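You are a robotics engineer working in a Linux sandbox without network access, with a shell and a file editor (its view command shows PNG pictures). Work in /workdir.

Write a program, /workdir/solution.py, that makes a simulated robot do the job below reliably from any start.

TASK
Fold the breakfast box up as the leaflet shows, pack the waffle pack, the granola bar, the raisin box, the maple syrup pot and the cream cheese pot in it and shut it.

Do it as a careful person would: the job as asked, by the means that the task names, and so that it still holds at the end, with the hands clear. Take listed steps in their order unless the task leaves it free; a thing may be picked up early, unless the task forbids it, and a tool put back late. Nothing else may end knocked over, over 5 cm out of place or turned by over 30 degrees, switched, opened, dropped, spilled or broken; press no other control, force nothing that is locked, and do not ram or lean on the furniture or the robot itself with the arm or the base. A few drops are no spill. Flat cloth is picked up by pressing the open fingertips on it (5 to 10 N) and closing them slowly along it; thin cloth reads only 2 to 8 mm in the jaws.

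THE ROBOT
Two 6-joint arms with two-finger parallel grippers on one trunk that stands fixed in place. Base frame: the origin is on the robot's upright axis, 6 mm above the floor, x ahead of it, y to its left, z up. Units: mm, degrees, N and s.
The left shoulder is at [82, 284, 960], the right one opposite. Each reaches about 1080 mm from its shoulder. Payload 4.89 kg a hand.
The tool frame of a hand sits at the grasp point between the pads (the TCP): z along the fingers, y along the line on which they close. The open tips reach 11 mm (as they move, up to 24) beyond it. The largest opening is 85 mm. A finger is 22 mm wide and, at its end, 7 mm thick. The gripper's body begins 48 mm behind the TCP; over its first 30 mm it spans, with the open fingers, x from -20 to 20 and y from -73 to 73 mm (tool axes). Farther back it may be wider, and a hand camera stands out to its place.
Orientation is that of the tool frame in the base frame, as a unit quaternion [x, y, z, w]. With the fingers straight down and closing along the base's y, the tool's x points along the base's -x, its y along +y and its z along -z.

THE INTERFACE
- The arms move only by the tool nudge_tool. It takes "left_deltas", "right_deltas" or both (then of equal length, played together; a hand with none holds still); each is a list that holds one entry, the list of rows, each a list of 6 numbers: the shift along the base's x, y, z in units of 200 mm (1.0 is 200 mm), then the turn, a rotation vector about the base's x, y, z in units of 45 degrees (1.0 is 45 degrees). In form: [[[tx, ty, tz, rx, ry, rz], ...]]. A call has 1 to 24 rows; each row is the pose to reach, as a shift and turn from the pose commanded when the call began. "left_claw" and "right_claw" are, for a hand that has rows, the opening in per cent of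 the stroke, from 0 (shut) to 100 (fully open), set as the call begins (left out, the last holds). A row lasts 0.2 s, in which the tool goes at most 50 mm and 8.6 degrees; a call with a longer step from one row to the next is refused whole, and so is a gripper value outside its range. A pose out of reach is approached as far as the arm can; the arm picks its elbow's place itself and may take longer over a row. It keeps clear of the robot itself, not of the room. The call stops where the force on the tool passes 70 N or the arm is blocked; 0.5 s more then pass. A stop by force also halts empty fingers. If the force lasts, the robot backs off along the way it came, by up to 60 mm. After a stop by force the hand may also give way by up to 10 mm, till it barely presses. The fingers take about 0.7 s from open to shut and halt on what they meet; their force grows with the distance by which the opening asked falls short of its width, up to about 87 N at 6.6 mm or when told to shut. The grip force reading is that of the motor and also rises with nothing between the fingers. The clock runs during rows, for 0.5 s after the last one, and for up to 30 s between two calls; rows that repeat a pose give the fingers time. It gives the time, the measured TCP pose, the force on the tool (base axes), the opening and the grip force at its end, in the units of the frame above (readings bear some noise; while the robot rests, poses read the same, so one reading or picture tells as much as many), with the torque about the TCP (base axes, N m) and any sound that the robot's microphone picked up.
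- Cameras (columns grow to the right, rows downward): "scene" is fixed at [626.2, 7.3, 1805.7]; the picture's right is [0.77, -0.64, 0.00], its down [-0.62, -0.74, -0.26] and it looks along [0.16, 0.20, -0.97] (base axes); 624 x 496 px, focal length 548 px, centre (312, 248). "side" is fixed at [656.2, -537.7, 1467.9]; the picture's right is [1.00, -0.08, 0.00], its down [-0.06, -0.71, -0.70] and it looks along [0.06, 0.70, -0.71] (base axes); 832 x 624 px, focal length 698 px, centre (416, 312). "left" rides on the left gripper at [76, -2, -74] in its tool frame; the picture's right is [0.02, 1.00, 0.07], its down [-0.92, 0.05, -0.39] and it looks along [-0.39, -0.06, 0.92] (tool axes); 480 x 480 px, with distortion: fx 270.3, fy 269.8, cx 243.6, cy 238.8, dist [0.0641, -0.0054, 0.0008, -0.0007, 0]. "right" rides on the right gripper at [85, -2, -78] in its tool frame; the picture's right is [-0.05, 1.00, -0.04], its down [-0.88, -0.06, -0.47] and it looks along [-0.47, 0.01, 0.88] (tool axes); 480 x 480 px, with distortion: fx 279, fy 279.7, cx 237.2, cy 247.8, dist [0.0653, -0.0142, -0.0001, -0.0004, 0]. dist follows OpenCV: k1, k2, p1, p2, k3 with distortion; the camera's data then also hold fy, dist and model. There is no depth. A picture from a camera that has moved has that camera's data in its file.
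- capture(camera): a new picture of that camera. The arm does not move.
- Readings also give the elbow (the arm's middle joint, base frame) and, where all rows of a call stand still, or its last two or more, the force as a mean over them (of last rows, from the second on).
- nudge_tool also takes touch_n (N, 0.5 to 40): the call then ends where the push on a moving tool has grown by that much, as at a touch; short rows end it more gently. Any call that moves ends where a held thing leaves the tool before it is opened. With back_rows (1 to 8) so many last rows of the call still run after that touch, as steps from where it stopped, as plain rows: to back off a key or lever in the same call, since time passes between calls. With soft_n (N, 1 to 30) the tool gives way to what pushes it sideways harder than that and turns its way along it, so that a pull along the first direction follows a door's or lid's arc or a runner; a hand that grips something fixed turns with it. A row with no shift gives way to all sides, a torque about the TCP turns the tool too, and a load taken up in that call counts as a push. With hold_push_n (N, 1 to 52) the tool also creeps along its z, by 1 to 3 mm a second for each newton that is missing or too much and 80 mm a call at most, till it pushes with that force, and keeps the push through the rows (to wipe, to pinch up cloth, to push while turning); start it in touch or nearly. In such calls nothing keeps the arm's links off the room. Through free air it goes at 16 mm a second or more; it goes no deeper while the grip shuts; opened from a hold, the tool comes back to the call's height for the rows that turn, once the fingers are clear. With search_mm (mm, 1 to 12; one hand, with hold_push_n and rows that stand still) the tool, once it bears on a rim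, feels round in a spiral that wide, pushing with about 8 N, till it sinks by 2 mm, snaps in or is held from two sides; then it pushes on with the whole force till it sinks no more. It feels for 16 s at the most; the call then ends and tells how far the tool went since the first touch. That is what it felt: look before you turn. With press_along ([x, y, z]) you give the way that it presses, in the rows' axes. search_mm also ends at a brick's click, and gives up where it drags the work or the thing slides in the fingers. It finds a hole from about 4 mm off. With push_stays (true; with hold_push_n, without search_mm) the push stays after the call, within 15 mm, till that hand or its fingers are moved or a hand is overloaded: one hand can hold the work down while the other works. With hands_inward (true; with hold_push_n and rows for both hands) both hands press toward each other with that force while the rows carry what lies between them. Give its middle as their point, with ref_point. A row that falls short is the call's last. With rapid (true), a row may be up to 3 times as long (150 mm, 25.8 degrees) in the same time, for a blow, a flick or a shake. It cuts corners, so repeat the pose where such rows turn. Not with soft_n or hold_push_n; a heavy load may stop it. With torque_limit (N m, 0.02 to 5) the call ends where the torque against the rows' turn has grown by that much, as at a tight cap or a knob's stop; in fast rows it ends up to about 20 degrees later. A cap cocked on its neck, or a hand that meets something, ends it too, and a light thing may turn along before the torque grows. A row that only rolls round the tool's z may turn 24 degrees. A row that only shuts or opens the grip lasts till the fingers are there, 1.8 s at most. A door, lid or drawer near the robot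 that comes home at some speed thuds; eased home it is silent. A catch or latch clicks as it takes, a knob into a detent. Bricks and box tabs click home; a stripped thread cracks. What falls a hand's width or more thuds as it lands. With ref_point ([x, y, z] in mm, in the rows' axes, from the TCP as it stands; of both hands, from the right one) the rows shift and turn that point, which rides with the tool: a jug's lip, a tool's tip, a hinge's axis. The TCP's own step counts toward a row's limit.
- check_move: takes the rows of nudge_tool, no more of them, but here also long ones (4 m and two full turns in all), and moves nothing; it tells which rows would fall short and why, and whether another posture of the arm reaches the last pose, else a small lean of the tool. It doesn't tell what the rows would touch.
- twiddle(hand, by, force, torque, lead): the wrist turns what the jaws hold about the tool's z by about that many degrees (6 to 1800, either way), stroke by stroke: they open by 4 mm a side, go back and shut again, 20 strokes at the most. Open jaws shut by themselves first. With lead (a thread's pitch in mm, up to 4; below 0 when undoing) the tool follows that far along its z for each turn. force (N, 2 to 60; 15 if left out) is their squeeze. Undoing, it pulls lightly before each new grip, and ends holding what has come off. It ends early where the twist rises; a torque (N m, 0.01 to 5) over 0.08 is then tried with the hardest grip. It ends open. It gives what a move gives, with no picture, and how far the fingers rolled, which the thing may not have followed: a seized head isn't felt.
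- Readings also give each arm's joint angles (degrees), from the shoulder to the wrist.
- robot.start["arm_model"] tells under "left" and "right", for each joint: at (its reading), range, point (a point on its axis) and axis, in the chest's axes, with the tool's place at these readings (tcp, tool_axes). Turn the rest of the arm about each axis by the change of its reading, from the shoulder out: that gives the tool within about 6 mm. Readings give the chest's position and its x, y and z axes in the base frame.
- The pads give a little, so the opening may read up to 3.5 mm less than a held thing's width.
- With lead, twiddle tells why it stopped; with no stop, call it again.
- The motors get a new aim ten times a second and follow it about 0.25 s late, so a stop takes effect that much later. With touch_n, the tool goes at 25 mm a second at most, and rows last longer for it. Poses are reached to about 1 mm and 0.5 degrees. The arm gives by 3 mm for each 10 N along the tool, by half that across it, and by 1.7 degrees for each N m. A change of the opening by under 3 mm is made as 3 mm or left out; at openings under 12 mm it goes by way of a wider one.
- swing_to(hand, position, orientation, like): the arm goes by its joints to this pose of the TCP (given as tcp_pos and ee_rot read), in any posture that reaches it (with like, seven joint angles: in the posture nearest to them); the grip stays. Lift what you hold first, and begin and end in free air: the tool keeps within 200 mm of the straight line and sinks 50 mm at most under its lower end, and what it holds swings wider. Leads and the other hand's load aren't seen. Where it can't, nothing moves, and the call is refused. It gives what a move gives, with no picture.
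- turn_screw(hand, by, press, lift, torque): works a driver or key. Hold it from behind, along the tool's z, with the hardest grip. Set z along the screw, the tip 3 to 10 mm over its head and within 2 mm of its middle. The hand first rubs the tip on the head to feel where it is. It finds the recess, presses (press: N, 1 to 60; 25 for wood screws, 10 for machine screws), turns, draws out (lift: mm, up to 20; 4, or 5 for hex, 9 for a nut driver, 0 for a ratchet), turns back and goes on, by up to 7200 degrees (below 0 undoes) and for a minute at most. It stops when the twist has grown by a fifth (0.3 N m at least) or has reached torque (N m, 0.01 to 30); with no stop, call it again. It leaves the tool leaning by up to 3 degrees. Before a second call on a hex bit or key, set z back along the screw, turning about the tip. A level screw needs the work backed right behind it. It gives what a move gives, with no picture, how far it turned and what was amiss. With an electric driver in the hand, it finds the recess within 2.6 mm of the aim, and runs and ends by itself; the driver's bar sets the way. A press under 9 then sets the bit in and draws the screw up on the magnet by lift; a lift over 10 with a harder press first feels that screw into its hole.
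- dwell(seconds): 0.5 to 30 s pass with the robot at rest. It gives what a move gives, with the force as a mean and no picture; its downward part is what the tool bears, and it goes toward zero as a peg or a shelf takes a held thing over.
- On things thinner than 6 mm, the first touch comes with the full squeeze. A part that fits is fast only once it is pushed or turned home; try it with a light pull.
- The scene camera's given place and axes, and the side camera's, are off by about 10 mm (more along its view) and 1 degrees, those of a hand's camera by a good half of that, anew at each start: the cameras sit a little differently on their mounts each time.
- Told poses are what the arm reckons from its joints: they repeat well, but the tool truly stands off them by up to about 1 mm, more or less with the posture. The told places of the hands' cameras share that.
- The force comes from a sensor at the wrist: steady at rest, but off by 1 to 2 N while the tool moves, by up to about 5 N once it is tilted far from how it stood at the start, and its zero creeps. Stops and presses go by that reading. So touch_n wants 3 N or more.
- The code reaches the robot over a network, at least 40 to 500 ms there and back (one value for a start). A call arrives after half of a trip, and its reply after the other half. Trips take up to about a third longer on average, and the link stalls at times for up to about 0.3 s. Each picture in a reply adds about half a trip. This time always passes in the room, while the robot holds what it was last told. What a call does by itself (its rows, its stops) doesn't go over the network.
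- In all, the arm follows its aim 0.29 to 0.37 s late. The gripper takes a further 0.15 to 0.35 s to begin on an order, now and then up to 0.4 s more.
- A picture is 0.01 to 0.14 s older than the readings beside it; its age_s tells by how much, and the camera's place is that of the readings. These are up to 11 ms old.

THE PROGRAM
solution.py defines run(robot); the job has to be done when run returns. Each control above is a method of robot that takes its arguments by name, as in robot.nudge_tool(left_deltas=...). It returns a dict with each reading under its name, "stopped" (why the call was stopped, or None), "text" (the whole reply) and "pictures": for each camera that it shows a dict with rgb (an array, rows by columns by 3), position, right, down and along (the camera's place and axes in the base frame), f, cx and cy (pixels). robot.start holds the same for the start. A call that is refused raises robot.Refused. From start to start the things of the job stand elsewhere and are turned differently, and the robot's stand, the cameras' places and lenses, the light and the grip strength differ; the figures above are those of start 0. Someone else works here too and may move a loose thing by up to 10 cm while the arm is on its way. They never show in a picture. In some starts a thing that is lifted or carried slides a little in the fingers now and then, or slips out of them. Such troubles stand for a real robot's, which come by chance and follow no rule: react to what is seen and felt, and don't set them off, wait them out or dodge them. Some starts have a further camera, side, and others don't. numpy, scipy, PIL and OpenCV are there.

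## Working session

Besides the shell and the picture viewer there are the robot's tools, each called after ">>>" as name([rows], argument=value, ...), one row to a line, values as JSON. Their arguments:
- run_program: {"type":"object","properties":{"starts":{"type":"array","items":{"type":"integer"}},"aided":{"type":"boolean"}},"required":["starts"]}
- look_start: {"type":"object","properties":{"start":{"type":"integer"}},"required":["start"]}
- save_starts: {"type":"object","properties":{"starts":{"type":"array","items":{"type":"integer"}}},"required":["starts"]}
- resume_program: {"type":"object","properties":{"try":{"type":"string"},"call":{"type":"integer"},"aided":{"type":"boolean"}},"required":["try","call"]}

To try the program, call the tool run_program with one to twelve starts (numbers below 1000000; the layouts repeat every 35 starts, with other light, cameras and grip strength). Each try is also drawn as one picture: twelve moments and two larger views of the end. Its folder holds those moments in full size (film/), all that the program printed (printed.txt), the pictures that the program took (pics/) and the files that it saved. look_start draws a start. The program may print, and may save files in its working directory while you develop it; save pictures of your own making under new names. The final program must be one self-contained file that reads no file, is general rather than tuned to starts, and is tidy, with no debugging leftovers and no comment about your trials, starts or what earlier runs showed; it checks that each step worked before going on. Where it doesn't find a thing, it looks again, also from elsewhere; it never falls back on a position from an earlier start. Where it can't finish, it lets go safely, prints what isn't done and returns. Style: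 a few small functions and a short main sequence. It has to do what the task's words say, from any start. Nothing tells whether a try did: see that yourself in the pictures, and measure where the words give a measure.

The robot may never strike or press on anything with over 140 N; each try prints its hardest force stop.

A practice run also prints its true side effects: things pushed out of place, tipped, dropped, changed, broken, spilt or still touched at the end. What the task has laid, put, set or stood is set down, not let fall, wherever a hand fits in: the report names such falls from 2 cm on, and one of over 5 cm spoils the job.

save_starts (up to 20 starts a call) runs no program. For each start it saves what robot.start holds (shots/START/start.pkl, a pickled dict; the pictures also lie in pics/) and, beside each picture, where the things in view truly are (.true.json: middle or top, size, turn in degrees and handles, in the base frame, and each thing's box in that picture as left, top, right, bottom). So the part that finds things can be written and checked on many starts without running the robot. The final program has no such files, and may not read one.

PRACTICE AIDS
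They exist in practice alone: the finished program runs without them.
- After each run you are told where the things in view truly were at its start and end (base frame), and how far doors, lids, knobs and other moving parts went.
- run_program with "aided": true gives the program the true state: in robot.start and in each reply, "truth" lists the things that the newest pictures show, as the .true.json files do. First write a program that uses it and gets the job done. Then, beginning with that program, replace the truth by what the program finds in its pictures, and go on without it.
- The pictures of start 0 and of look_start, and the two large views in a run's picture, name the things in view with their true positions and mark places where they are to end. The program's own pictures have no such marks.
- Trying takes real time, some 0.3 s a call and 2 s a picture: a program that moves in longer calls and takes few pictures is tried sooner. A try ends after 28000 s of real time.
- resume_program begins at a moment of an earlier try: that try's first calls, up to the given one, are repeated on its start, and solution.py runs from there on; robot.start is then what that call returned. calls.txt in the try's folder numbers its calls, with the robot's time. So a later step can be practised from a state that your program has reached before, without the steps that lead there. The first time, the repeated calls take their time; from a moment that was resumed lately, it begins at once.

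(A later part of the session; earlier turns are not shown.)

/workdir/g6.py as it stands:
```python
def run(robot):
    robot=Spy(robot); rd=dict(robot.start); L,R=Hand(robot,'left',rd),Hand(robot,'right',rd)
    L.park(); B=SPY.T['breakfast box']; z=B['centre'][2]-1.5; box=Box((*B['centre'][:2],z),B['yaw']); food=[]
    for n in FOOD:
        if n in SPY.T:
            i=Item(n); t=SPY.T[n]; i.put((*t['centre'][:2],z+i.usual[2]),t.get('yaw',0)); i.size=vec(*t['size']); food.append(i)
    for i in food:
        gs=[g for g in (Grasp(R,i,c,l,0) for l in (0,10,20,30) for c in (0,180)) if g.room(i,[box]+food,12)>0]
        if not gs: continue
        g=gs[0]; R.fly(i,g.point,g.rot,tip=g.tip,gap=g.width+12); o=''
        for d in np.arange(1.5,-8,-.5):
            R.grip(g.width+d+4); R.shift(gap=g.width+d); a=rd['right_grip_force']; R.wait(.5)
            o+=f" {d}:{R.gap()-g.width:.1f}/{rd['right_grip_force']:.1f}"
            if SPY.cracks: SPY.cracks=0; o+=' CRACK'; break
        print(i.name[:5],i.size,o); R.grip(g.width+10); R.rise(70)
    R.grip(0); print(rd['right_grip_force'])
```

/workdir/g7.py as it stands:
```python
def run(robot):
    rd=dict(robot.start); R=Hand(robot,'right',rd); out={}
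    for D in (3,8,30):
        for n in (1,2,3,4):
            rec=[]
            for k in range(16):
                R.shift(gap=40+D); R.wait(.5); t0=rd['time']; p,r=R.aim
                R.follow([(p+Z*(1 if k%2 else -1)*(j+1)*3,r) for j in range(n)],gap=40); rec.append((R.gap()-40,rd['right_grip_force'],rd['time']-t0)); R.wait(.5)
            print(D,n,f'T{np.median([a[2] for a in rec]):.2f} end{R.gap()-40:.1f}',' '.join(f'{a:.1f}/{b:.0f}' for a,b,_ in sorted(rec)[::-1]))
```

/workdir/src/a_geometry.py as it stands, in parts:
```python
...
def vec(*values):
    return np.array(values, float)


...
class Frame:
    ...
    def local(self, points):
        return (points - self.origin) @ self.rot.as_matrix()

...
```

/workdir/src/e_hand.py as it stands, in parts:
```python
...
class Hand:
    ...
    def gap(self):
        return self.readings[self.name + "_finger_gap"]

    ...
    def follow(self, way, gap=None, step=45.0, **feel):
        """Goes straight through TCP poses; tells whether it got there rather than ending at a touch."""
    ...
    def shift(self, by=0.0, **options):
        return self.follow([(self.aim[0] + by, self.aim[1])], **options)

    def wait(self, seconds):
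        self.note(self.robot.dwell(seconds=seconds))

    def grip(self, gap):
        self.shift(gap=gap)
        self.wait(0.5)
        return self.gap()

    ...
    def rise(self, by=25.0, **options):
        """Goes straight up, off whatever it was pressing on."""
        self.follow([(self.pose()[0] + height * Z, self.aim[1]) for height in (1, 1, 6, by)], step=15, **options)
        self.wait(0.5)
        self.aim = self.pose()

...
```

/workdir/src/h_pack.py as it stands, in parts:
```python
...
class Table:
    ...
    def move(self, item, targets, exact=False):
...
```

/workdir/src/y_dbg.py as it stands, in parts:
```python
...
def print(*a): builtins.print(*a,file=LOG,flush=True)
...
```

```bash
cd /workdir && ./lg; grep -h '^   !' runs/037_start59/log.txt | cut -c1-60| sed 's/! [0-9]* //' | sort | uniq -c; grep -h '^   !' runs/034_start0/log.txt | cut -c1-70
```

```text
3 1 T1.70 end0.0 0.0/0 0.0/0 0.0/0 0.0/0 0.0/0 0.0/0 0.0/0 0.0/0 0.0/0 0.0/0 0.0/0 0.0/0 0.0/0 0.0/0 0.0/0 0.0/0
3 2 T1.60 end0.0 0.0/0 0.0/0 0.0/0 0.0/0 0.0/0 0.0/0 0.0/0 0.0/0 0.0/0 0.0/0 0.0/0 0.0/0 0.0/0 0.0/0 -0.4/0 -0.4/0
3 3 T1.40 end-0.4 0.0/0 0.0/0 0.0/0 0.0/0 0.0/0 0.0/0 0.0/0 0.0/0 -0.4/0 -0.4/0 -0.4/0 -0.4/0 -0.4/0 -0.4/0 -0.4/0 -0.4/0
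3 4 T1.60 end0.0 0.0/0 0.0/0 0.0/0 0.0/0 0.0/0 0.0/0 0.0/0 0.0/0 0.0/0 0.0/0 0.0/0 0.0/0 0.0/0 0.0/0 0.0/0 -0.4/0
8 1 T1.70 end0.0 0.0/0 0.0/0 0.0/0 0.0/0 0.0/0 0.0/0 0.0/0 0.0/0 0.0/0 0.0/0 0.0/0 0.0/0 0.0/0 0.0/0 0.0/0 -0.4/0
8 2 T1.20 end0.5 0.7/0 0.5/0 0.5/0 0.5/0 0.5/0 0.5/0 0.5/0 0.5/0 0.5/0 0.5/0 0.5/0 0.5/0 0.0/1 0.0/0 0.0/0 0.0/0
8 3 T1.40 end0.5 0.7/0 0.7/0 0.5/1 0.5/0 0.5/0 0.5/0 0.5/0 0.5/0 0.5/0 0.5/0 0.5/0 0.5/0 0.5/0 0.5/0 0.5/0 0.5/0
8 4 T1.60 end0.5 0.5/1 0.5/1 0.5/0 0.5/0 0.5/0 0.5/0 0.5/0 0.5/0 0.5/0 0.5/0 0.5/0 0.5/0 0.5/0 0.5/0 0.5/0 0.5/0
30 1 T1.70 end0.0 0.5/0 0.5/0 0.5/0 0.0/1 0.0/0 0.0/0 0.0/0 0.0/0 0.0/0 0.0/0 0.0/0 0.0/0 0.0/0 0.0/0 0.0/0 0.0/0
30 2 T1.20 end0.0 0.5/0 0.5/0 0.5/0 0.5/0 0.5/0 0.0/1 0.0/0 0.0/0 0.0/0 0.0/0 0.0/0 0.0/0 0.0/0 0.0/0 0.0/0 0.0/0
30 3 T1.40 end0.0 0.0/1 0.0/0 0.0/0 0.0/0 0.0/0 0.0/0 0.0/0 0.0/0 0.0/0 0.0/0 0.0/0 0.0/0 0.0/0 0.0/0 0.0/0 0.0/0
30 4 T1.60 end0.0 0.5/0 0.0/0 0.0/0 0.0/0 0.0/0 0.0/0 0.0/0 0.0/0 0.0/0 0.0/0 0.0/0 0.0/0 0.0/0 0.0/0 0.0/0 0.0/0
      2    heard: crack stopped in row 1 (right hand): the hel
      1    stopped in row 1 (right hand): the held thing left th
   ! 35 stopped in row 1 (right hand): the held thing left the tool; t
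   ! 56 heard: crack stopped in row 1 (right hand): the held thing lef
   ! 98 heard: crack stopped in row 1 (right hand): the held thing lef
   ! 180 heard: crack
   ! 222 stopped in row 1 (right hand): the held thing left the tool; 
   ! 223 stopped in row 1 (right hand): the held thing left the tool; 
```

```bash
cd /workdir && python3 - <<'E'
s=open('g6.py').read()
a=s.index("        for d in np.arange")
s=s[:a].replace("if not gs: continue","if not gs or i.round: continue").replace("o=''\n","""o=''
        t=SPY.T[i.name]; o=f"{i.local(vec(*t['centre']))}"
""")+'''        for d in range(0,-8,-1):
            o+=f"\\n  {d}:"
            for k in range(3):
                R.shift(gap=g.width+d+8); p,r=R.aim
                R.follow([(p+Z*.01+r.apply(X)*v,r) for v in (-3,0,0,0,0)],gap=g.width+d)
                for j in range(3): o+=f" {R.gap()-g.width:.1f}/{rd['right_grip_force']:.1f}"; R.wait(.5)
                o+=' |'
                if SPY.cracks: break
            R.move(i,(g.point+20*Z,g.rot),tip=g.tip); up=SPY.T[i.name]['centre'][2]-z-9; R.move(i,(g.point,g.rot),tip=g.tip,step=6)
            o+=f" up{up:.0f}"
            if SPY.cracks: SPY.cracks=0; o+=' CRACK'; break
        print(i.name[:5],i.size,o); R.grip(g.width+10); R.rise(70)
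'''
open('g7.py','w').write(s)
E
./bd g7.py
```

```text
(no output)
```

>>> run_program(starts=[0,59], aided=true)

```text
start 0: the program ran to its end; ended at 427 s after 306 calls; force stops 0; side effects: bb waffle broken; bb bar broken; picture: runs/039_start0/film.png
truly, at the start (base frame, mm): breakfast box middle [710.0, 246.0, 736.0], turned 6.0 degrees; waffle pack middle [809.0, -193.0, 744.0], turned 14.0 degrees; breakfast box inside top [709.0, 248.0, 737.0], turned 6.0 degrees; granola bar middle [861.0, -39.0, 743.0], turned 70.0 degrees; raisin box middle [667.0, -111.0, 744.0], turned 52.0 degrees; maple syrup pot middle [768.0, -60.0, 743.0], turned -18.0 degrees; cream cheese pot middle [1035.0, 48.0, 743.0], turned -37.0 degrees; breakfast box back wall middle [698.0, 364.0, 736.0], turned to -0.0 degrees (shut 90.0, open 0.0); breakfast box lid middle [687.0, 477.0, 736.0], turned to 0.0 degrees (shut 90.0, open 0.0); breakfast box left back ear middle [571.0, 351.0, 736.0], turned to 0.0 degrees (shut 90.0, open 0.0); breakfast box left lid wing middle [570.0, 469.0, 736.0], turned to 0.0 degrees (shut 90.0, open 0.0); breakfast box right back ear middle [826.0, 376.0, 736.0], turned to 0.0 degrees (shut 90.0, open 0.0); breakfast box right lid wing middle [804.0, 491.0, 736.0], turned to 0.0 degrees (shut 90.0, open 0.0); breakfast box left side middle [582.0, 234.0, 736.0], turned to 0.0 degrees (shut 90.0, open 0.0); breakfast box lid flap middle [677.0, 585.0, 736.0], turned to 0.0 degrees (shut 90.0, open 0.0); breakfast box right side middle [837.0, 259.0, 736.0], turned to 0.0 degrees (shut 90.0, open 0.0)
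truly, at the end (base frame, mm): breakfast box middle [710.0, 246.0, 736.0], turned 6.0 degrees; waffle pack middle [784.0, -199.0, 744.0], turned 14.0 degrees; breakfast box inside top [709.0, 248.0, 737.0], turned 6.0 degrees; granola bar middle [863.0, -33.0, 743.0], turned 70.0 degrees; raisin box middle [682.0, -92.0, 744.0], turned 52.0 degrees; maple syrup pot middle [768.0, -60.0, 743.0], turned -18.0 degrees; cream cheese pot middle [1035.0, 48.0, 743.0], turned -37.0 degrees; breakfast box inner wall middle [727.0, 70.0, 736.0], turned to -0.0 degrees (shut 90.0, open 0.0); breakfast box wall top middle [724.0, 99.0, 736.0], turned to -0.0 degrees (shut 90.0, open 0.0); breakfast box left front ear middle [593.0, 117.0, 736.0], turned to -0.0 degrees (shut 90.0, open 0.0); breakfast box front wall middle [721.0, 129.0, 736.0], turned to -0.0 degrees (shut 90.0, open 0.0); breakfast box left lid wing middle [570.0, 469.0, 736.0], turned to 0.0 degrees (shut 90.0, open 0.0); breakfast box left back ear middle [571.0, 351.0, 736.0], turned to 0.0 degrees (shut 90.0, open 0.0); breakfast box right front ear middle [848.0, 142.0, 736.0], turned to -0.0 degrees (shut 90.0, open 0.0); breakfast box lid middle [687.0, 477.0, 736.0], turned to 0.0 degrees (shut 90.0, open 0.0); breakfast box back wall middle [698.0, 364.0, 736.0], turned to -0.0 degrees (shut 90.0, open 0.0)
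truly, parts that move: breakfast box back wall turns from 90 (shut) to 0 (open) degrees: -0 at the start, -0 to -0 on the way, -0 at the end; breakfast box lid turns from 90 (shut) to 0 (open) degrees: 0 at the start, 0 to 0 on the way, 0 at the end; breakfast box left back ear turns from 90 (shut) to 0 (open) degrees: 0 at the start, 0 to 0 on the way, 0 at the end; breakfast box left lid wing turns from 90 (shut) to 0 (open) degrees: 0 at the start, 0 to 0 on the way, 0 at the end; breakfast box right back ear turns from 90 (shut) to 0 (open) degrees: 0 at the start, 0 to 0 on the way, 0 at the end; breakfast box right lid wing turns from 90 (shut) to 0 (open) degrees: 0 at the start, 0 to 0 on the way, 0 at the end; breakfast box left side turns from 90 (shut) to 0 (open) degrees: 0 at the start, 0 to 0 on the way, 0 at the end; breakfast box lid flap turns from 90 (shut) to 0 (open) degrees: 0 at the start, 0 to 0 on the way, 0 at the end

start 59: the program ran to its end; ended at 318 s after 232 calls; force stops 0; side effects: bb waffle broken; bb raisins broken; picture: runs/039_start59/film.png
truly, at the start (base frame, mm): breakfast box middle [811.0, 129.0, 740.0], turned 22.0 degrees; waffle pack middle [892.0, -144.0, 748.0], turned -177.0 degrees; breakfast box inside top [811.0, 131.0, 742.0], turned 22.0 degrees; granola bar middle [885.0, -303.0, 748.0], turned -42.0 degrees; raisin box middle [940.0, -208.0, 747.0], turned -168.0 degrees; maple syrup pot middle [802.0, -155.0, 748.0], turned -77.0 degrees; cream cheese pot middle [762.0, -234.0, 748.0], turned -110.0 degrees; breakfast box left back ear middle [649.0, 191.0, 740.0], turned to 0.0 degrees (shut 90.0, open 0.0); breakfast box left side middle [692.0, 82.0, 740.0], turned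 to 0.0 degrees (shut 90.0, open 0.0); breakfast box back wall middle [768.0, 239.0, 740.0], turned to -0.0 degrees (shut 90.0, open 0.0); breakfast box left lid wing middle [615.0, 304.0, 740.0], turned to 0.0 degrees (shut 90.0, open 0.0); breakfast box lid middle [726.0, 344.0, 740.0], turned to 0.0 degrees (shut 90.0, open 0.0); breakfast box left front ear middle [736.0, -27.0, 740.0], turned to -0.0 degrees (shut 90.0, open 0.0); breakfast box front wall middle [855.0, 19.0, 740.0], turned to -0.0 degrees (shut 90.0, open 0.0); breakfast box right back ear middle [887.0, 286.0, 740.0], turned to 0.0 degrees (shut 90.0, open 0.0); breakfast box wall top middle [866.0, -8.0, 740.0], turned to -0.0 degrees (shut 90.0, open 0.0)
truly, at the end (base frame, mm): breakfast box middle [811.0, 129.0, 740.0], turned 22.0 degrees; waffle pack middle [888.0, -144.0, 748.0], turned -177.0 degrees; breakfast box inside top [811.0, 131.0, 742.0], turned 22.0 degrees; granola bar middle [903.0, -318.0, 748.0], turned -42.0 degrees; raisin box middle [934.0, -208.0, 747.0], turned -168.0 degrees; maple syrup pot middle [802.0, -155.0, 748.0], turned -77.0 degrees; cream cheese pot middle [762.0, -234.0, 748.0], turned -110.0 degrees; breakfast box inner wall middle [877.0, -36.0, 740.0], turned to -0.0 degrees (shut 90.0, open 0.0); breakfast box wall top middle [866.0, -8.0, 740.0], turned to -0.0 degrees (shut 90.0, open 0.0); breakfast box front wall middle [855.0, 19.0, 740.0], turned to -0.0 degrees (shut 90.0, open 0.0); breakfast box left front ear middle [736.0, -27.0, 740.0], turned to -0.0 degrees (shut 90.0, open 0.0); breakfast box right front ear middle [974.0, 67.0, 740.0], turned to -0.0 degrees (shut 90.0, open 0.0); breakfast box lid flap middle [686.0, 445.0,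 740.0], turned to 0.0 degrees (shut 90.0, open 0.0); breakfast box left lid wing middle [615.0, 304.0, 740.0], turned to 0.0 degrees (shut 90.0, open 0.0); breakfast box lid middle [726.0, 344.0, 740.0], turned to 0.0 degrees (shut 90.0, open 0.0); breakfast box left side middle [692.0, 82.0, 740.0], turned to 0.0 degrees (shut 90.0, open 0.0)
truly, parts that move: breakfast box left back ear turns from 90 (shut) to 0 (open) degrees: 0 at the start, 0 to 0 on the way, 0 at the end; breakfast box left side turns from 90 (shut) to 0 (open) degrees: 0 at the start, 0 to 0 on the way, 0 at the end; breakfast box back wall turns from 90 (shut) to 0 (open) degrees: -0 at the start, -0 to -0 on the way, -0 at the end; breakfast box left lid wing turns from 90 (shut) to 0 (open) degrees: 0 at the start, 0 to 0 on the way, 0 at the end; breakfast box lid turns from 90 (shut) to 0 (open) degrees: 0 at the start, 0 to 0 on the way, 0 at the end; breakfast box left front ear turns from 90 (shut) to 0 (open) degrees: -0 at the start, -0 to -0 on the way, -0 at the end; breakfast box front wall turns from 90 (shut) to 0 (open) degrees: -0 at the start, -0 to -0 on the way, -0 at the end; breakfast box right back ear turns from 90 (shut) to 0 (open) degrees: 0 at the start, 0 to 0 on the way, 0 at the end
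```

```bash
cd /workdir && cat runs/039*/log.txt | grep -v '^   !'
```

```text
waffl [97. 48. 19.] [  0.    0.  -10.5]
  0: 0.3/1.0 0.3/1.0 0.3/0.2 | 0.3/0.2 0.3/0.7 0.3/0.1 | 0.3/0.3 0.3/0.3 0.3/0.9 | up20
  -1: -0.1/2.7 -0.1/3.2 -0.1/3.2 | -0.1/5.5 -0.1/4.9 -0.1/5.5 | -0.1/3.1 -0.1/3.4 -0.1/3.1 | up20
  -2: -0.4/9.7 -0.4/9.7 -0.4/9.8 | -0.4/9.6 -0.4/9.7 -0.4/8.8 | -0.4/8.7 -0.4/8.8 -0.4/8.9 | up20
  -3: -0.8/12.9 -0.8/12.8 -0.8/13.7 | -1.5/14.9 -1.5/14.7 -1.5/15.1 | -1.1/10.7 -1.1/10.4 -1.1/10.6 | up20
  -4: -1.5/13.7 -1.5/14.0 -1.5/14.0 | -1.5/14.6 -1.5/14.3 -1.5/14.7 | -2.2/16.2 -2.2/15.4 -2.2/15.6 | up20
  -5: -2.5/15.1 -2.5/15.2 -2.5/14.6 | -2.5/15.5 -2.5/16.4 -2.5/15.4 | -2.9/16.4 -2.9/17.0 -2.9/16.6 | up20
  -6: -3.9/17.4 -3.9/17.0 -3.9/16.9 | up20 CRACK
grano [102.  33.  18.] [ 0.   0.  -9.5]
  0: 0.2/0.0 0.2/0.1 0.2/0.0 | 0.2/0.0 0.2/0.1 0.2/0.0 | 0.2/0.0 0.2/0.0 0.2/0.0 | up-0
  -1: -0.5/2.0 -0.5/1.6 -0.5/1.1 | -0.5/1.1 -0.5/1.2 -0.5/1.6 | -0.5/0.9 -0.5/0.7 -0.5/0.1 | up20
  -2: -1.9/0.0 -1.9/0.1 -1.9/0.0 | up-0 CRACK
raisi [48. 35. 19.] [ 0.   0.  -8.5]
  0: 0.3/0.0 0.3/0.0 0.3/0.0 | 0.3/0.0 0.3/0.1 0.3/0.1 | 0.3/0.0 0.3/0.1 0.3/0.0 | up0
  -1: -0.7/2.7 -0.7/2.7 -0.7/3.2 | -0.4/1.8 -0.4/1.5 -0.4/1.6 | -0.4/1.4 -0.4/1.0 -0.4/1.4 | up20
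  -2: -1.1/9.0 -1.1/9.0 -1.1/8.8 | -0.7/8.8 -0.7/8.5 -0.7/8.5 | -0.7/8.7 -0.7/8.4 -0.7/8.1 | up20
  -3: -1.1/13.7 -1.1/13.6 -1.1/13.8 | -1.1/16.2 -1.1/15.9 -1.1/15.8 | -2.1/2.0 -2.1/1.3 -2.1/2.3 | up20
  -4: -2.5/9.7 -2.5/9.9 -2.5/9.8 | -2.5/9.0 -2.5/8.9 -2.5/9.3 | -2.5/8.8 -2.5/8.9 -2.5/8.8 | up20
  -5: -2.5/13.8 -2.5/13.3 -2.5/14.1 | -3.2/15.4 -3.2/15.3 -3.2/15.7 | -3.2/19.0 -3.2/19.4 -3.2/19.0 | up20
  -6: -3.2/20.2 -3.2/21.3 -3.2/20.4 | -3.5/21.9 -3.5/21.7 -3.5/22.0 | -3.5/18.3 -3.5/18.6 -3.5/18.6 | up20
  -7: -3.9/23.2 -3.9/23.6 -3.9/22.7 | -3.9/23.1 -3.9/23.0 -3.9/22.7 | -4.2/23.4 -4.2/23.3 -4.2/23.5 | up20
waffl [103.  52.  19.] [  0.    0.  -10.5]
  0: 0.4/0.2 0.4/0.0 0.4/0.0 | 0.4/0.0 0.4/0.0 0.4/0.1 | 0.4/0.2 0.4/0.0 0.4/0.0 | up0
  -1: -0.3/1.4 -0.3/1.0 -0.3/1.2 | -0.3/0.5 -0.3/0.9 -0.3/0.2 | -0.3/0.6 -0.3/1.2 -0.3/1.3 | up20
  -2: -1.2/0.0 -1.2/0.1 -1.2/0.1 | up0 CRACK
grano [99. 32. 19.] [ 0.   0.  -8.5]
  0: -0.1/0.0 -0.1/0.0 -0.1/0.3 | -0.1/0.2 -0.1/0.1 -0.1/0.5 | -0.1/0.2 -0.1/0.4 -0.1/0.2 | up0
  -1: -0.8/1.2 -0.8/1.3 -0.8/1.8 | -0.3/1.3 -0.3/1.1 -0.3/0.6 | -0.3/0.5 -0.3/0.5 -0.3/0.8 | up20
  -2: -0.8/3.0 -0.8/3.2 -0.8/3.8 | -1.2/6.1 -1.2/6.1 -1.2/5.7 | -0.8/3.5 -0.8/3.3 -0.8/3.6 | up22
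  -3: -1.2/11.7 -1.2/11.7 -1.2/11.3 | -1.2/9.5 -1.2/9.9 -1.2/9.6 | -1.2/9.7 -1.2/9.8 -1.2/9.2 | up22
  -4: -1.6/15.1 -1.6/14.9 -1.6/14.7 | -1.6/16.7 -1.6/17.1 -1.6/16.5 | -1.6/16.7 -1.6/17.2 -1.6/16.9 | up20
  -5: -2.1/17.6 -2.1/17.6 -2.1/17.3 | -2.1/17.8 -2.1/17.2 -2.1/17.8 | -2.1/17.2 -2.1/17.6 -2.1/17.3 | up20
  -6: -3.2/19.2 -3.2/19.6 -3.2/18.8 | -3.2/19.4 -3.2/19.2 -3.2/19.5 | -3.2/18.1 -3.2/18.7 -3.2/18.4 | up20
  -7: -3.6/21.0 -3.6/21.1 -3.6/20.8 | -4.1/23.8 -4.1/23.7 -4.1/24.4 | -4.1/20.3 -4.1/20.8 -4.1/21.1 | up20
raisi [51. 36. 18.] [ 0.   0.  -9.5]
  0: 0.3/0.1 0.3/0.0 0.3/0.1 | 0.3/0.1 0.3/0.1 0.3/0.2 | 0.3/0.2 0.3/0.1 0.3/0.0 | up-0
  -1: 0.1/3.4 0.1/3.9 0.1/3.5 | 0.1/6.5 0.1/5.5 0.1/5.8 | -1.2/0.0 -1.2/0.4 -1.2/0.2 | up-0 CRACK
```

```bash
cd /workdir && ls && wc -l src/*.py && cat bd lg
```

```text
bd
core.py
dbg.py
dev.py
e1.py
e2.py
e3.py
e4.py
e5.py
ends.pkl
f1.py
f2.py
g1.py
g2.py
g3.py
g3_pinch.py
g3_shut.py
g4.py
g5.py
g6.py
g7.py
layouts.pkl
lg
lib.py
lib2.py
lp
m.py
mont.py
mont2.py
ortho.py
parts.py
pics
pn
runs
shots
solution.py
src
start0
t1.py
t10.py
t11.py
t12.py
t2.py
t3.py
t4.py
t5.py
t6.py
t7.py
t8.py
t8b.py
t9.py
v
vis0.py
   70 src/a_geometry.py
   74 src/b_box.py
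  108 src/c_vision.py
  105 src/d_food.py
  137 src/e_hand.py
   48 src/f_find.py
  199 src/g_fold.py
  160 src/h_pack.py
   80 src/i_shut.py
   47 src/y_dbg.py
 1028 total
#!/bin/bash
# bd main.py : dev build
cd /workdir; cat src/[a-w]*.py src/y_dbg.py $1 > solution.py; python3 -c "import ast;ast.parse(open('solution.py').read())"
#!/bin/bash
cat $(ls -d /workdir/runs/*|tail -1)/log.txt
```

```bash
cd /workdir && cat src/a_geometry.py src/b_box.py src/c_vision.py
```

```text
import cv2
import numpy as np
from scipy.ndimage import correlate1d, map_coordinates
from scipy.optimize import least_squares, minimize
from scipy.spatial.transform import Rotation

X, Y, Z = np.eye(3)
DOWN = Rotation.from_quat([0, 1, 0, 0])     # fingers down, closing along y, camera toward -x


class Failed(Exception):
    """A step that could not be done."""


# ---------------------------------------------------------------- geometry

def vec(*values):
    return np.array(values, float)


def turn(axis, degrees):
    return Rotation.from_rotvec(np.radians(degrees) * axis)


def polar(radius, degrees):
    return turn(Z, degrees).apply(radius * X)


def bearing(way):
    return np.degrees(np.arctan2(way[1], way[0]))


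def attitude(camera, toward=0.0, lean=0.0):
    """Fingers down, the camera at one bearing and the wrist leaning toward another."""
    return turn(polar(1, toward + 90), lean) * turn(Z, camera - 180) * DOWN


def fingertip(gap=0.0, finger=0):
    """Tool point between the tips, or at the inner edge of the +y or -y finger's tip."""
    return vec(0, finger * gap / 2, np.sqrt(57.15 ** 2 - (gap / 2 - 5.7) ** 2) - 32.85)


def arc(radius, angle, behind=1.8):
    """Point behind a panel that is raised by an angle, in its crease's frame (x leads out along the flat panel)."""
    return 1.5 * Z + turn(Y, -angle).apply((radius, 0, -behind))


class Frame:
    """A place and a heading on the table."""

    def __init__(self, origin, yaw=0.0):
        self.put(origin, yaw)

    def put(self, origin, yaw):
        self.origin, self.yaw, self.rot = vec(*origin), yaw, turn(Z, yaw)

    def world(self, points):
        return self.origin + np.asarray(points) @ self.rot.as_matrix().T

    def local(self, points):
        return (points - self.origin) @ self.rot.as_matrix()

    def child(self, x, y, yaw=0.0, z=0.0):
        return Frame(self.world((x, y, z)), self.yaw + yaw)

    def toward(self, goal, steps=20):
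        return [Frame(origin, yaw) for origin, yaw
                in zip(np.linspace(self.origin, goal.origin, steps), np.linspace(self.yaw, goal.yaw, steps))]


# ---------------------------------------------------------------- the box

def cut_blank():
    """Each panel's parent, crease (x, y, outward bearing) and outline on the flat blank; y leads to the lid."""
    def band(parent, y0, y1, half0, half1):
        return parent, (0, y0, 90 * np.sign(y0)), [(-half0, y0), (half0, y0), (half1, y1), (-half1, y1)]

    panels = {"base": band(None, -91.5, 91.5, 101.5, 101.5),
              "front wall": band("base", -91.5, -144.6, 101.5, 101.5),
              "wall top": band("front wall", -144.6, -151.4, 98.5, 98.5),
              "inner wall": band("wall top", -151.4, -202.6, 98.5, 95.5),
              "back wall": band("base", 91.5, 144.6, 101.5, 101.5),
              "lid": band("back wall", 144.6, 317.8, 97, 97),
              "flap": band("lid", 317.8, 362.6, 92.5, 80.5)}
    side = [(101.5, -88.2), (154.5, -88.2), (154.5, 88.2), (101.5, 88.2)]
    ear = [(104.3, 88.2), (152.8, 88.2), (152.8, 128), (143, 148), (104.3, 148)]
    wing = [(97, 149), (106, 152.5), (114, 158.5), (124, 169), (133, 183), (142, 200), (142, 293), (97, 311.5)]
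    for s, name in ((-1, "left"), (1, "right")):
        panels[f"{name} side"] = "base", (101.5 * s, 0, 90 - 90 * s), side * vec(s, 1)
        panels[f"{name} wing"] = "lid", (97 * s, 255, 90 - 90 * s), wing * vec(s, 1)
        for e, end in ((-1, "front"), (1, "back")):
            panels[f"{name} {end} ear"] = f"{name} side", (101.5 * s, 88.2 * e, 90 * e), ear * vec(s, e)
    return panels


PANELS = cut_blank()


def dotted(outline, spacing=5.0):
    corners = np.array(outline, float)
    return np.vstack([np.linspace(a, b, int(np.linalg.norm(b - a) / spacing) + 1, endpoint=False)
                      for a, b in zip(corners, np.roll(corners, -1, 0))])


class Box(Frame):
    """Where the box lies, how far each crease is folded, and which panels are too loose to measure from."""

    def __init__(self, origin, yaw):
        super().__init__(origin, yaw)
        self.angles, self.loose = dict.fromkeys(PANELS, 0.0), set()

    def crease(self, name):
        return self.child(*PANELS[name][1])

    def room(self, points):
        """How far points stay off the walls."""
        x, y, z = self.local(points).T
        inside, outside = np.minimum(100 - abs(x), 85 - abs(y - 1)), np.maximum(abs(x) - 103, abs(y) - 93)
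        return np.max([inside, outside, z - 56], 0).min() if self.angles["front wall"] else np.inf

    def faces(self, view):
        """The outline of that face of each panel which is turned to the camera."""
        placed, faces = {None: (Rotation.identity(), 0.0)}, {}
        for name, (parent, (x, y, outward), outline) in PANELS.items():
            rot, shift = placed[parent]
            pivot, bend = vec(x, y, 1.5), turn(polar(1, outward - 90), self.angles[name])
            placed[name] = rot, shift = rot * bend, shift + rot.apply(pivot - bend.apply(pivot))
            points, normal = rot.apply(np.insert(dotted(outline), 2, 1.5, axis=1)) + shift, rot.apply(Z)
            faces[name] = points + 1.5 * normal * np.sign((self.local(view.eye) - points[0]) @ normal)
        return faces

    def shape(self, view):
        """The pixels that the box should cover."""
        mask = np.zeros(view.card.shape, np.uint8)
        for face in self.faces(view).values():
            cv2.fillPoly(mask, [view.project(self.world(face)).round().astype(np.int32)], 1)
        return cv2.morphologyEx(mask, cv2.MORPH_CLOSE, disc(5))

    def rim(self, view):
        """Points of the firm panels that should lie on the box's silhouette."""
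        points = np.vstack([face for name, face in self.faces(view).items() if name not in self.loose])
        return points[view.sample(cv2.erode(self.shape(view), disc(2)), self.world(points), 0) == 0]


# ---------------------------------------------------------------- seeing

def disc(radius):
    return cv2.getStructuringElement(cv2.MORPH_ELLIPSE, (2 * radius + 1, 2 * radius + 1))


class View:
    """A picture at twice its size, with the teal card picked out; mount corrects the camera's told place."""

    def __init__(self, picture, mount=np.zeros(6)):
        self.camera, self.mount, self.eye = picture, mount, vec(*picture["position"])
        self.rgb = cv2.resize(np.asarray(picture["rgb"], np.float32), None, fx=2, fy=2)
        red, green, blue = cv2.split(cv2.GaussianBlur(self.rgb, (0, 0), 1.2))
        teal = (green + blue) / 2 - red
        rough = ((np.minimum(green, 1.2 * blue) - red > 0.2 * green + 4) & (blue < 1.35 * green)).astype(np.uint8)
        halfway = teal > (cv2.dilate(teal, disc(5)) + cv2.erode(teal, disc(5))) / 2
        card = np.where(cv2.morphologyEx(rough, cv2.MORPH_GRADIENT, disc(3)), halfway, rough)
        self.card = cv2.morphologyEx(cv2.morphologyEx(card, cv2.MORPH_OPEN, disc(2)), cv2.MORPH_CLOSE, disc(5))
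        self.bare = (self.card == 0) & (red > 60)
        self.distance = (cv2.distanceTransform(1 - self.card, cv2.DIST_L2, 5)
                         - cv2.distanceTransform(self.card, cv2.DIST_L2, 5))

    def project(self, points):
        c = self.camera
        axes = Rotation.from_rotvec(self.mount[3:], degrees=True).as_matrix() @ [c["right"], c["down"], c["along"]]
        x, y, depth = np.moveaxis((points - self.eye) @ axes.T + self.mount[:3], -1, 0)
        x, y = (np.clip(v / np.maximum(depth, 1), -1.2, 1.2) for v in (x, y))
        k1, k2, p1, p2, k3 = c.get("dist", np.zeros(5))
        r = x * x + y * y
        k = 1 + r * (k1 + r * (k2 + r * k3)) + 2 * (p1 * y + p2 * x)
        return 2 * np.stack([(x * k + p2 * r) * c["f"] + c["cx"],
                             (y * k + p1 * r) * c.get("fy", c["f"]) + c["cy"]], -1) + 0.5

    def sample(self, image, points, outside):
        u, v = np.moveaxis(self.project(points), -1, 0)
        return map_coordinates(image, [v, u], order=1, cval=outside)

    def colours(self, grid):
        return cv2.remap(self.rgb, self.project(grid).astype(np.float32), None, cv2.INTER_LINEAR)


def grid(xs, ys, z=0.0):
    return np.stack(np.broadcast_arrays(xs[None, :], ys[:, None], z), -1)


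def misfit(view, points):
    return np.minimum(abs(view.sample(view.distance, points, 99)), 20).mean(-1)


def search(box, view, span, swing):
    """Tries places and headings round the box's own, and moves it to the best."""
    rim, steps = box.rim(view)[::3], np.arange(-span, span + 1, 10.0)
    shifts, best = grid(steps, steps).reshape(-1, 1, 3), []
    for yaw in box.yaw + np.arange(-swing, swing + 1, 4.0):
        costs = misfit(view, Frame(box.origin, yaw).world(rim) + shifts)
        best.append((costs.min(), yaw, box.origin + shifts[costs.argmin(), 0]))
    _, yaw, origin = min(best, key=lambda entry: entry[0])
    box.put(origin, yaw)


def fit(box, views, mounts=(), height=False):
    """Lays the box's rim on the card's edge, adjusting the mounts too; gives the share of the rim that agrees."""
    spread = np.tile([5, 5, 10, 0.6, 0.6, 0.6], len(mounts))

    def errors(values):
        box.put((*values[:2], values[2] if height else box.origin[2]), values[3])
        for mount, value in zip(mounts, values[4:].reshape(-1, 6)):
            mount[:] = value
        return np.concatenate([view.sample(view.distance, box.world(rim), 99) for view, rim in zip(views, rims)]
                              + [values[4:] / spread] * 8)

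    for scale in (8, 3, 1.5):
        rims = [box.rim(view) for view in views]
        rims = [rim[abs(view.sample(view.distance, box.world(rim), 99)) < 5 * scale] for view, rim in zip(views, rims)]
        if sum(map(len, rims)) < 20:
            return 0.0
        start = np.concatenate([box.origin, [box.yaw], *mounts])
        found = least_squares(lambda d: errors(start + d - 1), np.ones(len(start)), diff_step=0.02,
                              loss="cauchy", f_scale=scale, max_nfev=25)
        left = errors(start + found.x - 1)[:sum(map(len, rims))]
    return np.sum(abs(left) < 4) / sum(np.sum(view.sample(view.card, box.world(box.rim(view)), 9) < 9) + 1 for view in views)


def folded_by(box, view, name, angles=range(0, 120, 5)):
    """The angle of a crease that explains the picture best."""
    def mismatch(angle):
        box.angles[name] = angle
        covered = box.shape(view) > 0
        return int(view.bare[covered].sum()) - int(view.card[covered].sum())

    expected = box.angles[name]
    seen, box.angles[name] = min(angles, key=mismatch), expected
    return seen


def find_edge(inside, views):
    """The table's edge behind a frame that lies on it, as a frame whose x leads onto the table."""
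    woods = [np.where(view.card, np.nan, view.rgb @ vec(1, 0, -0.8)) for view in views]
    xs, found = np.arange(-350, -20, 2.0), []
    for yaw in inside.yaw + np.arange(-15, 15, 0.5):
        points = Frame(inside.origin, yaw).world(grid(xs, np.arange(-500, 400, 10.0)))
        seen = np.vstack([view.sample(wood, points, np.nan) for view, wood in zip(views, woods)])
        steps = np.nansum(np.clip(correlate1d(seen, np.repeat([-0.2, 0.2], 5)), -80, 80), 0)
        found.append((steps.max(), yaw, xs[steps.argmax()]))
    _, yaw, x = max(found)
    return Frame(inside.origin, yaw).child(x, 0)
```

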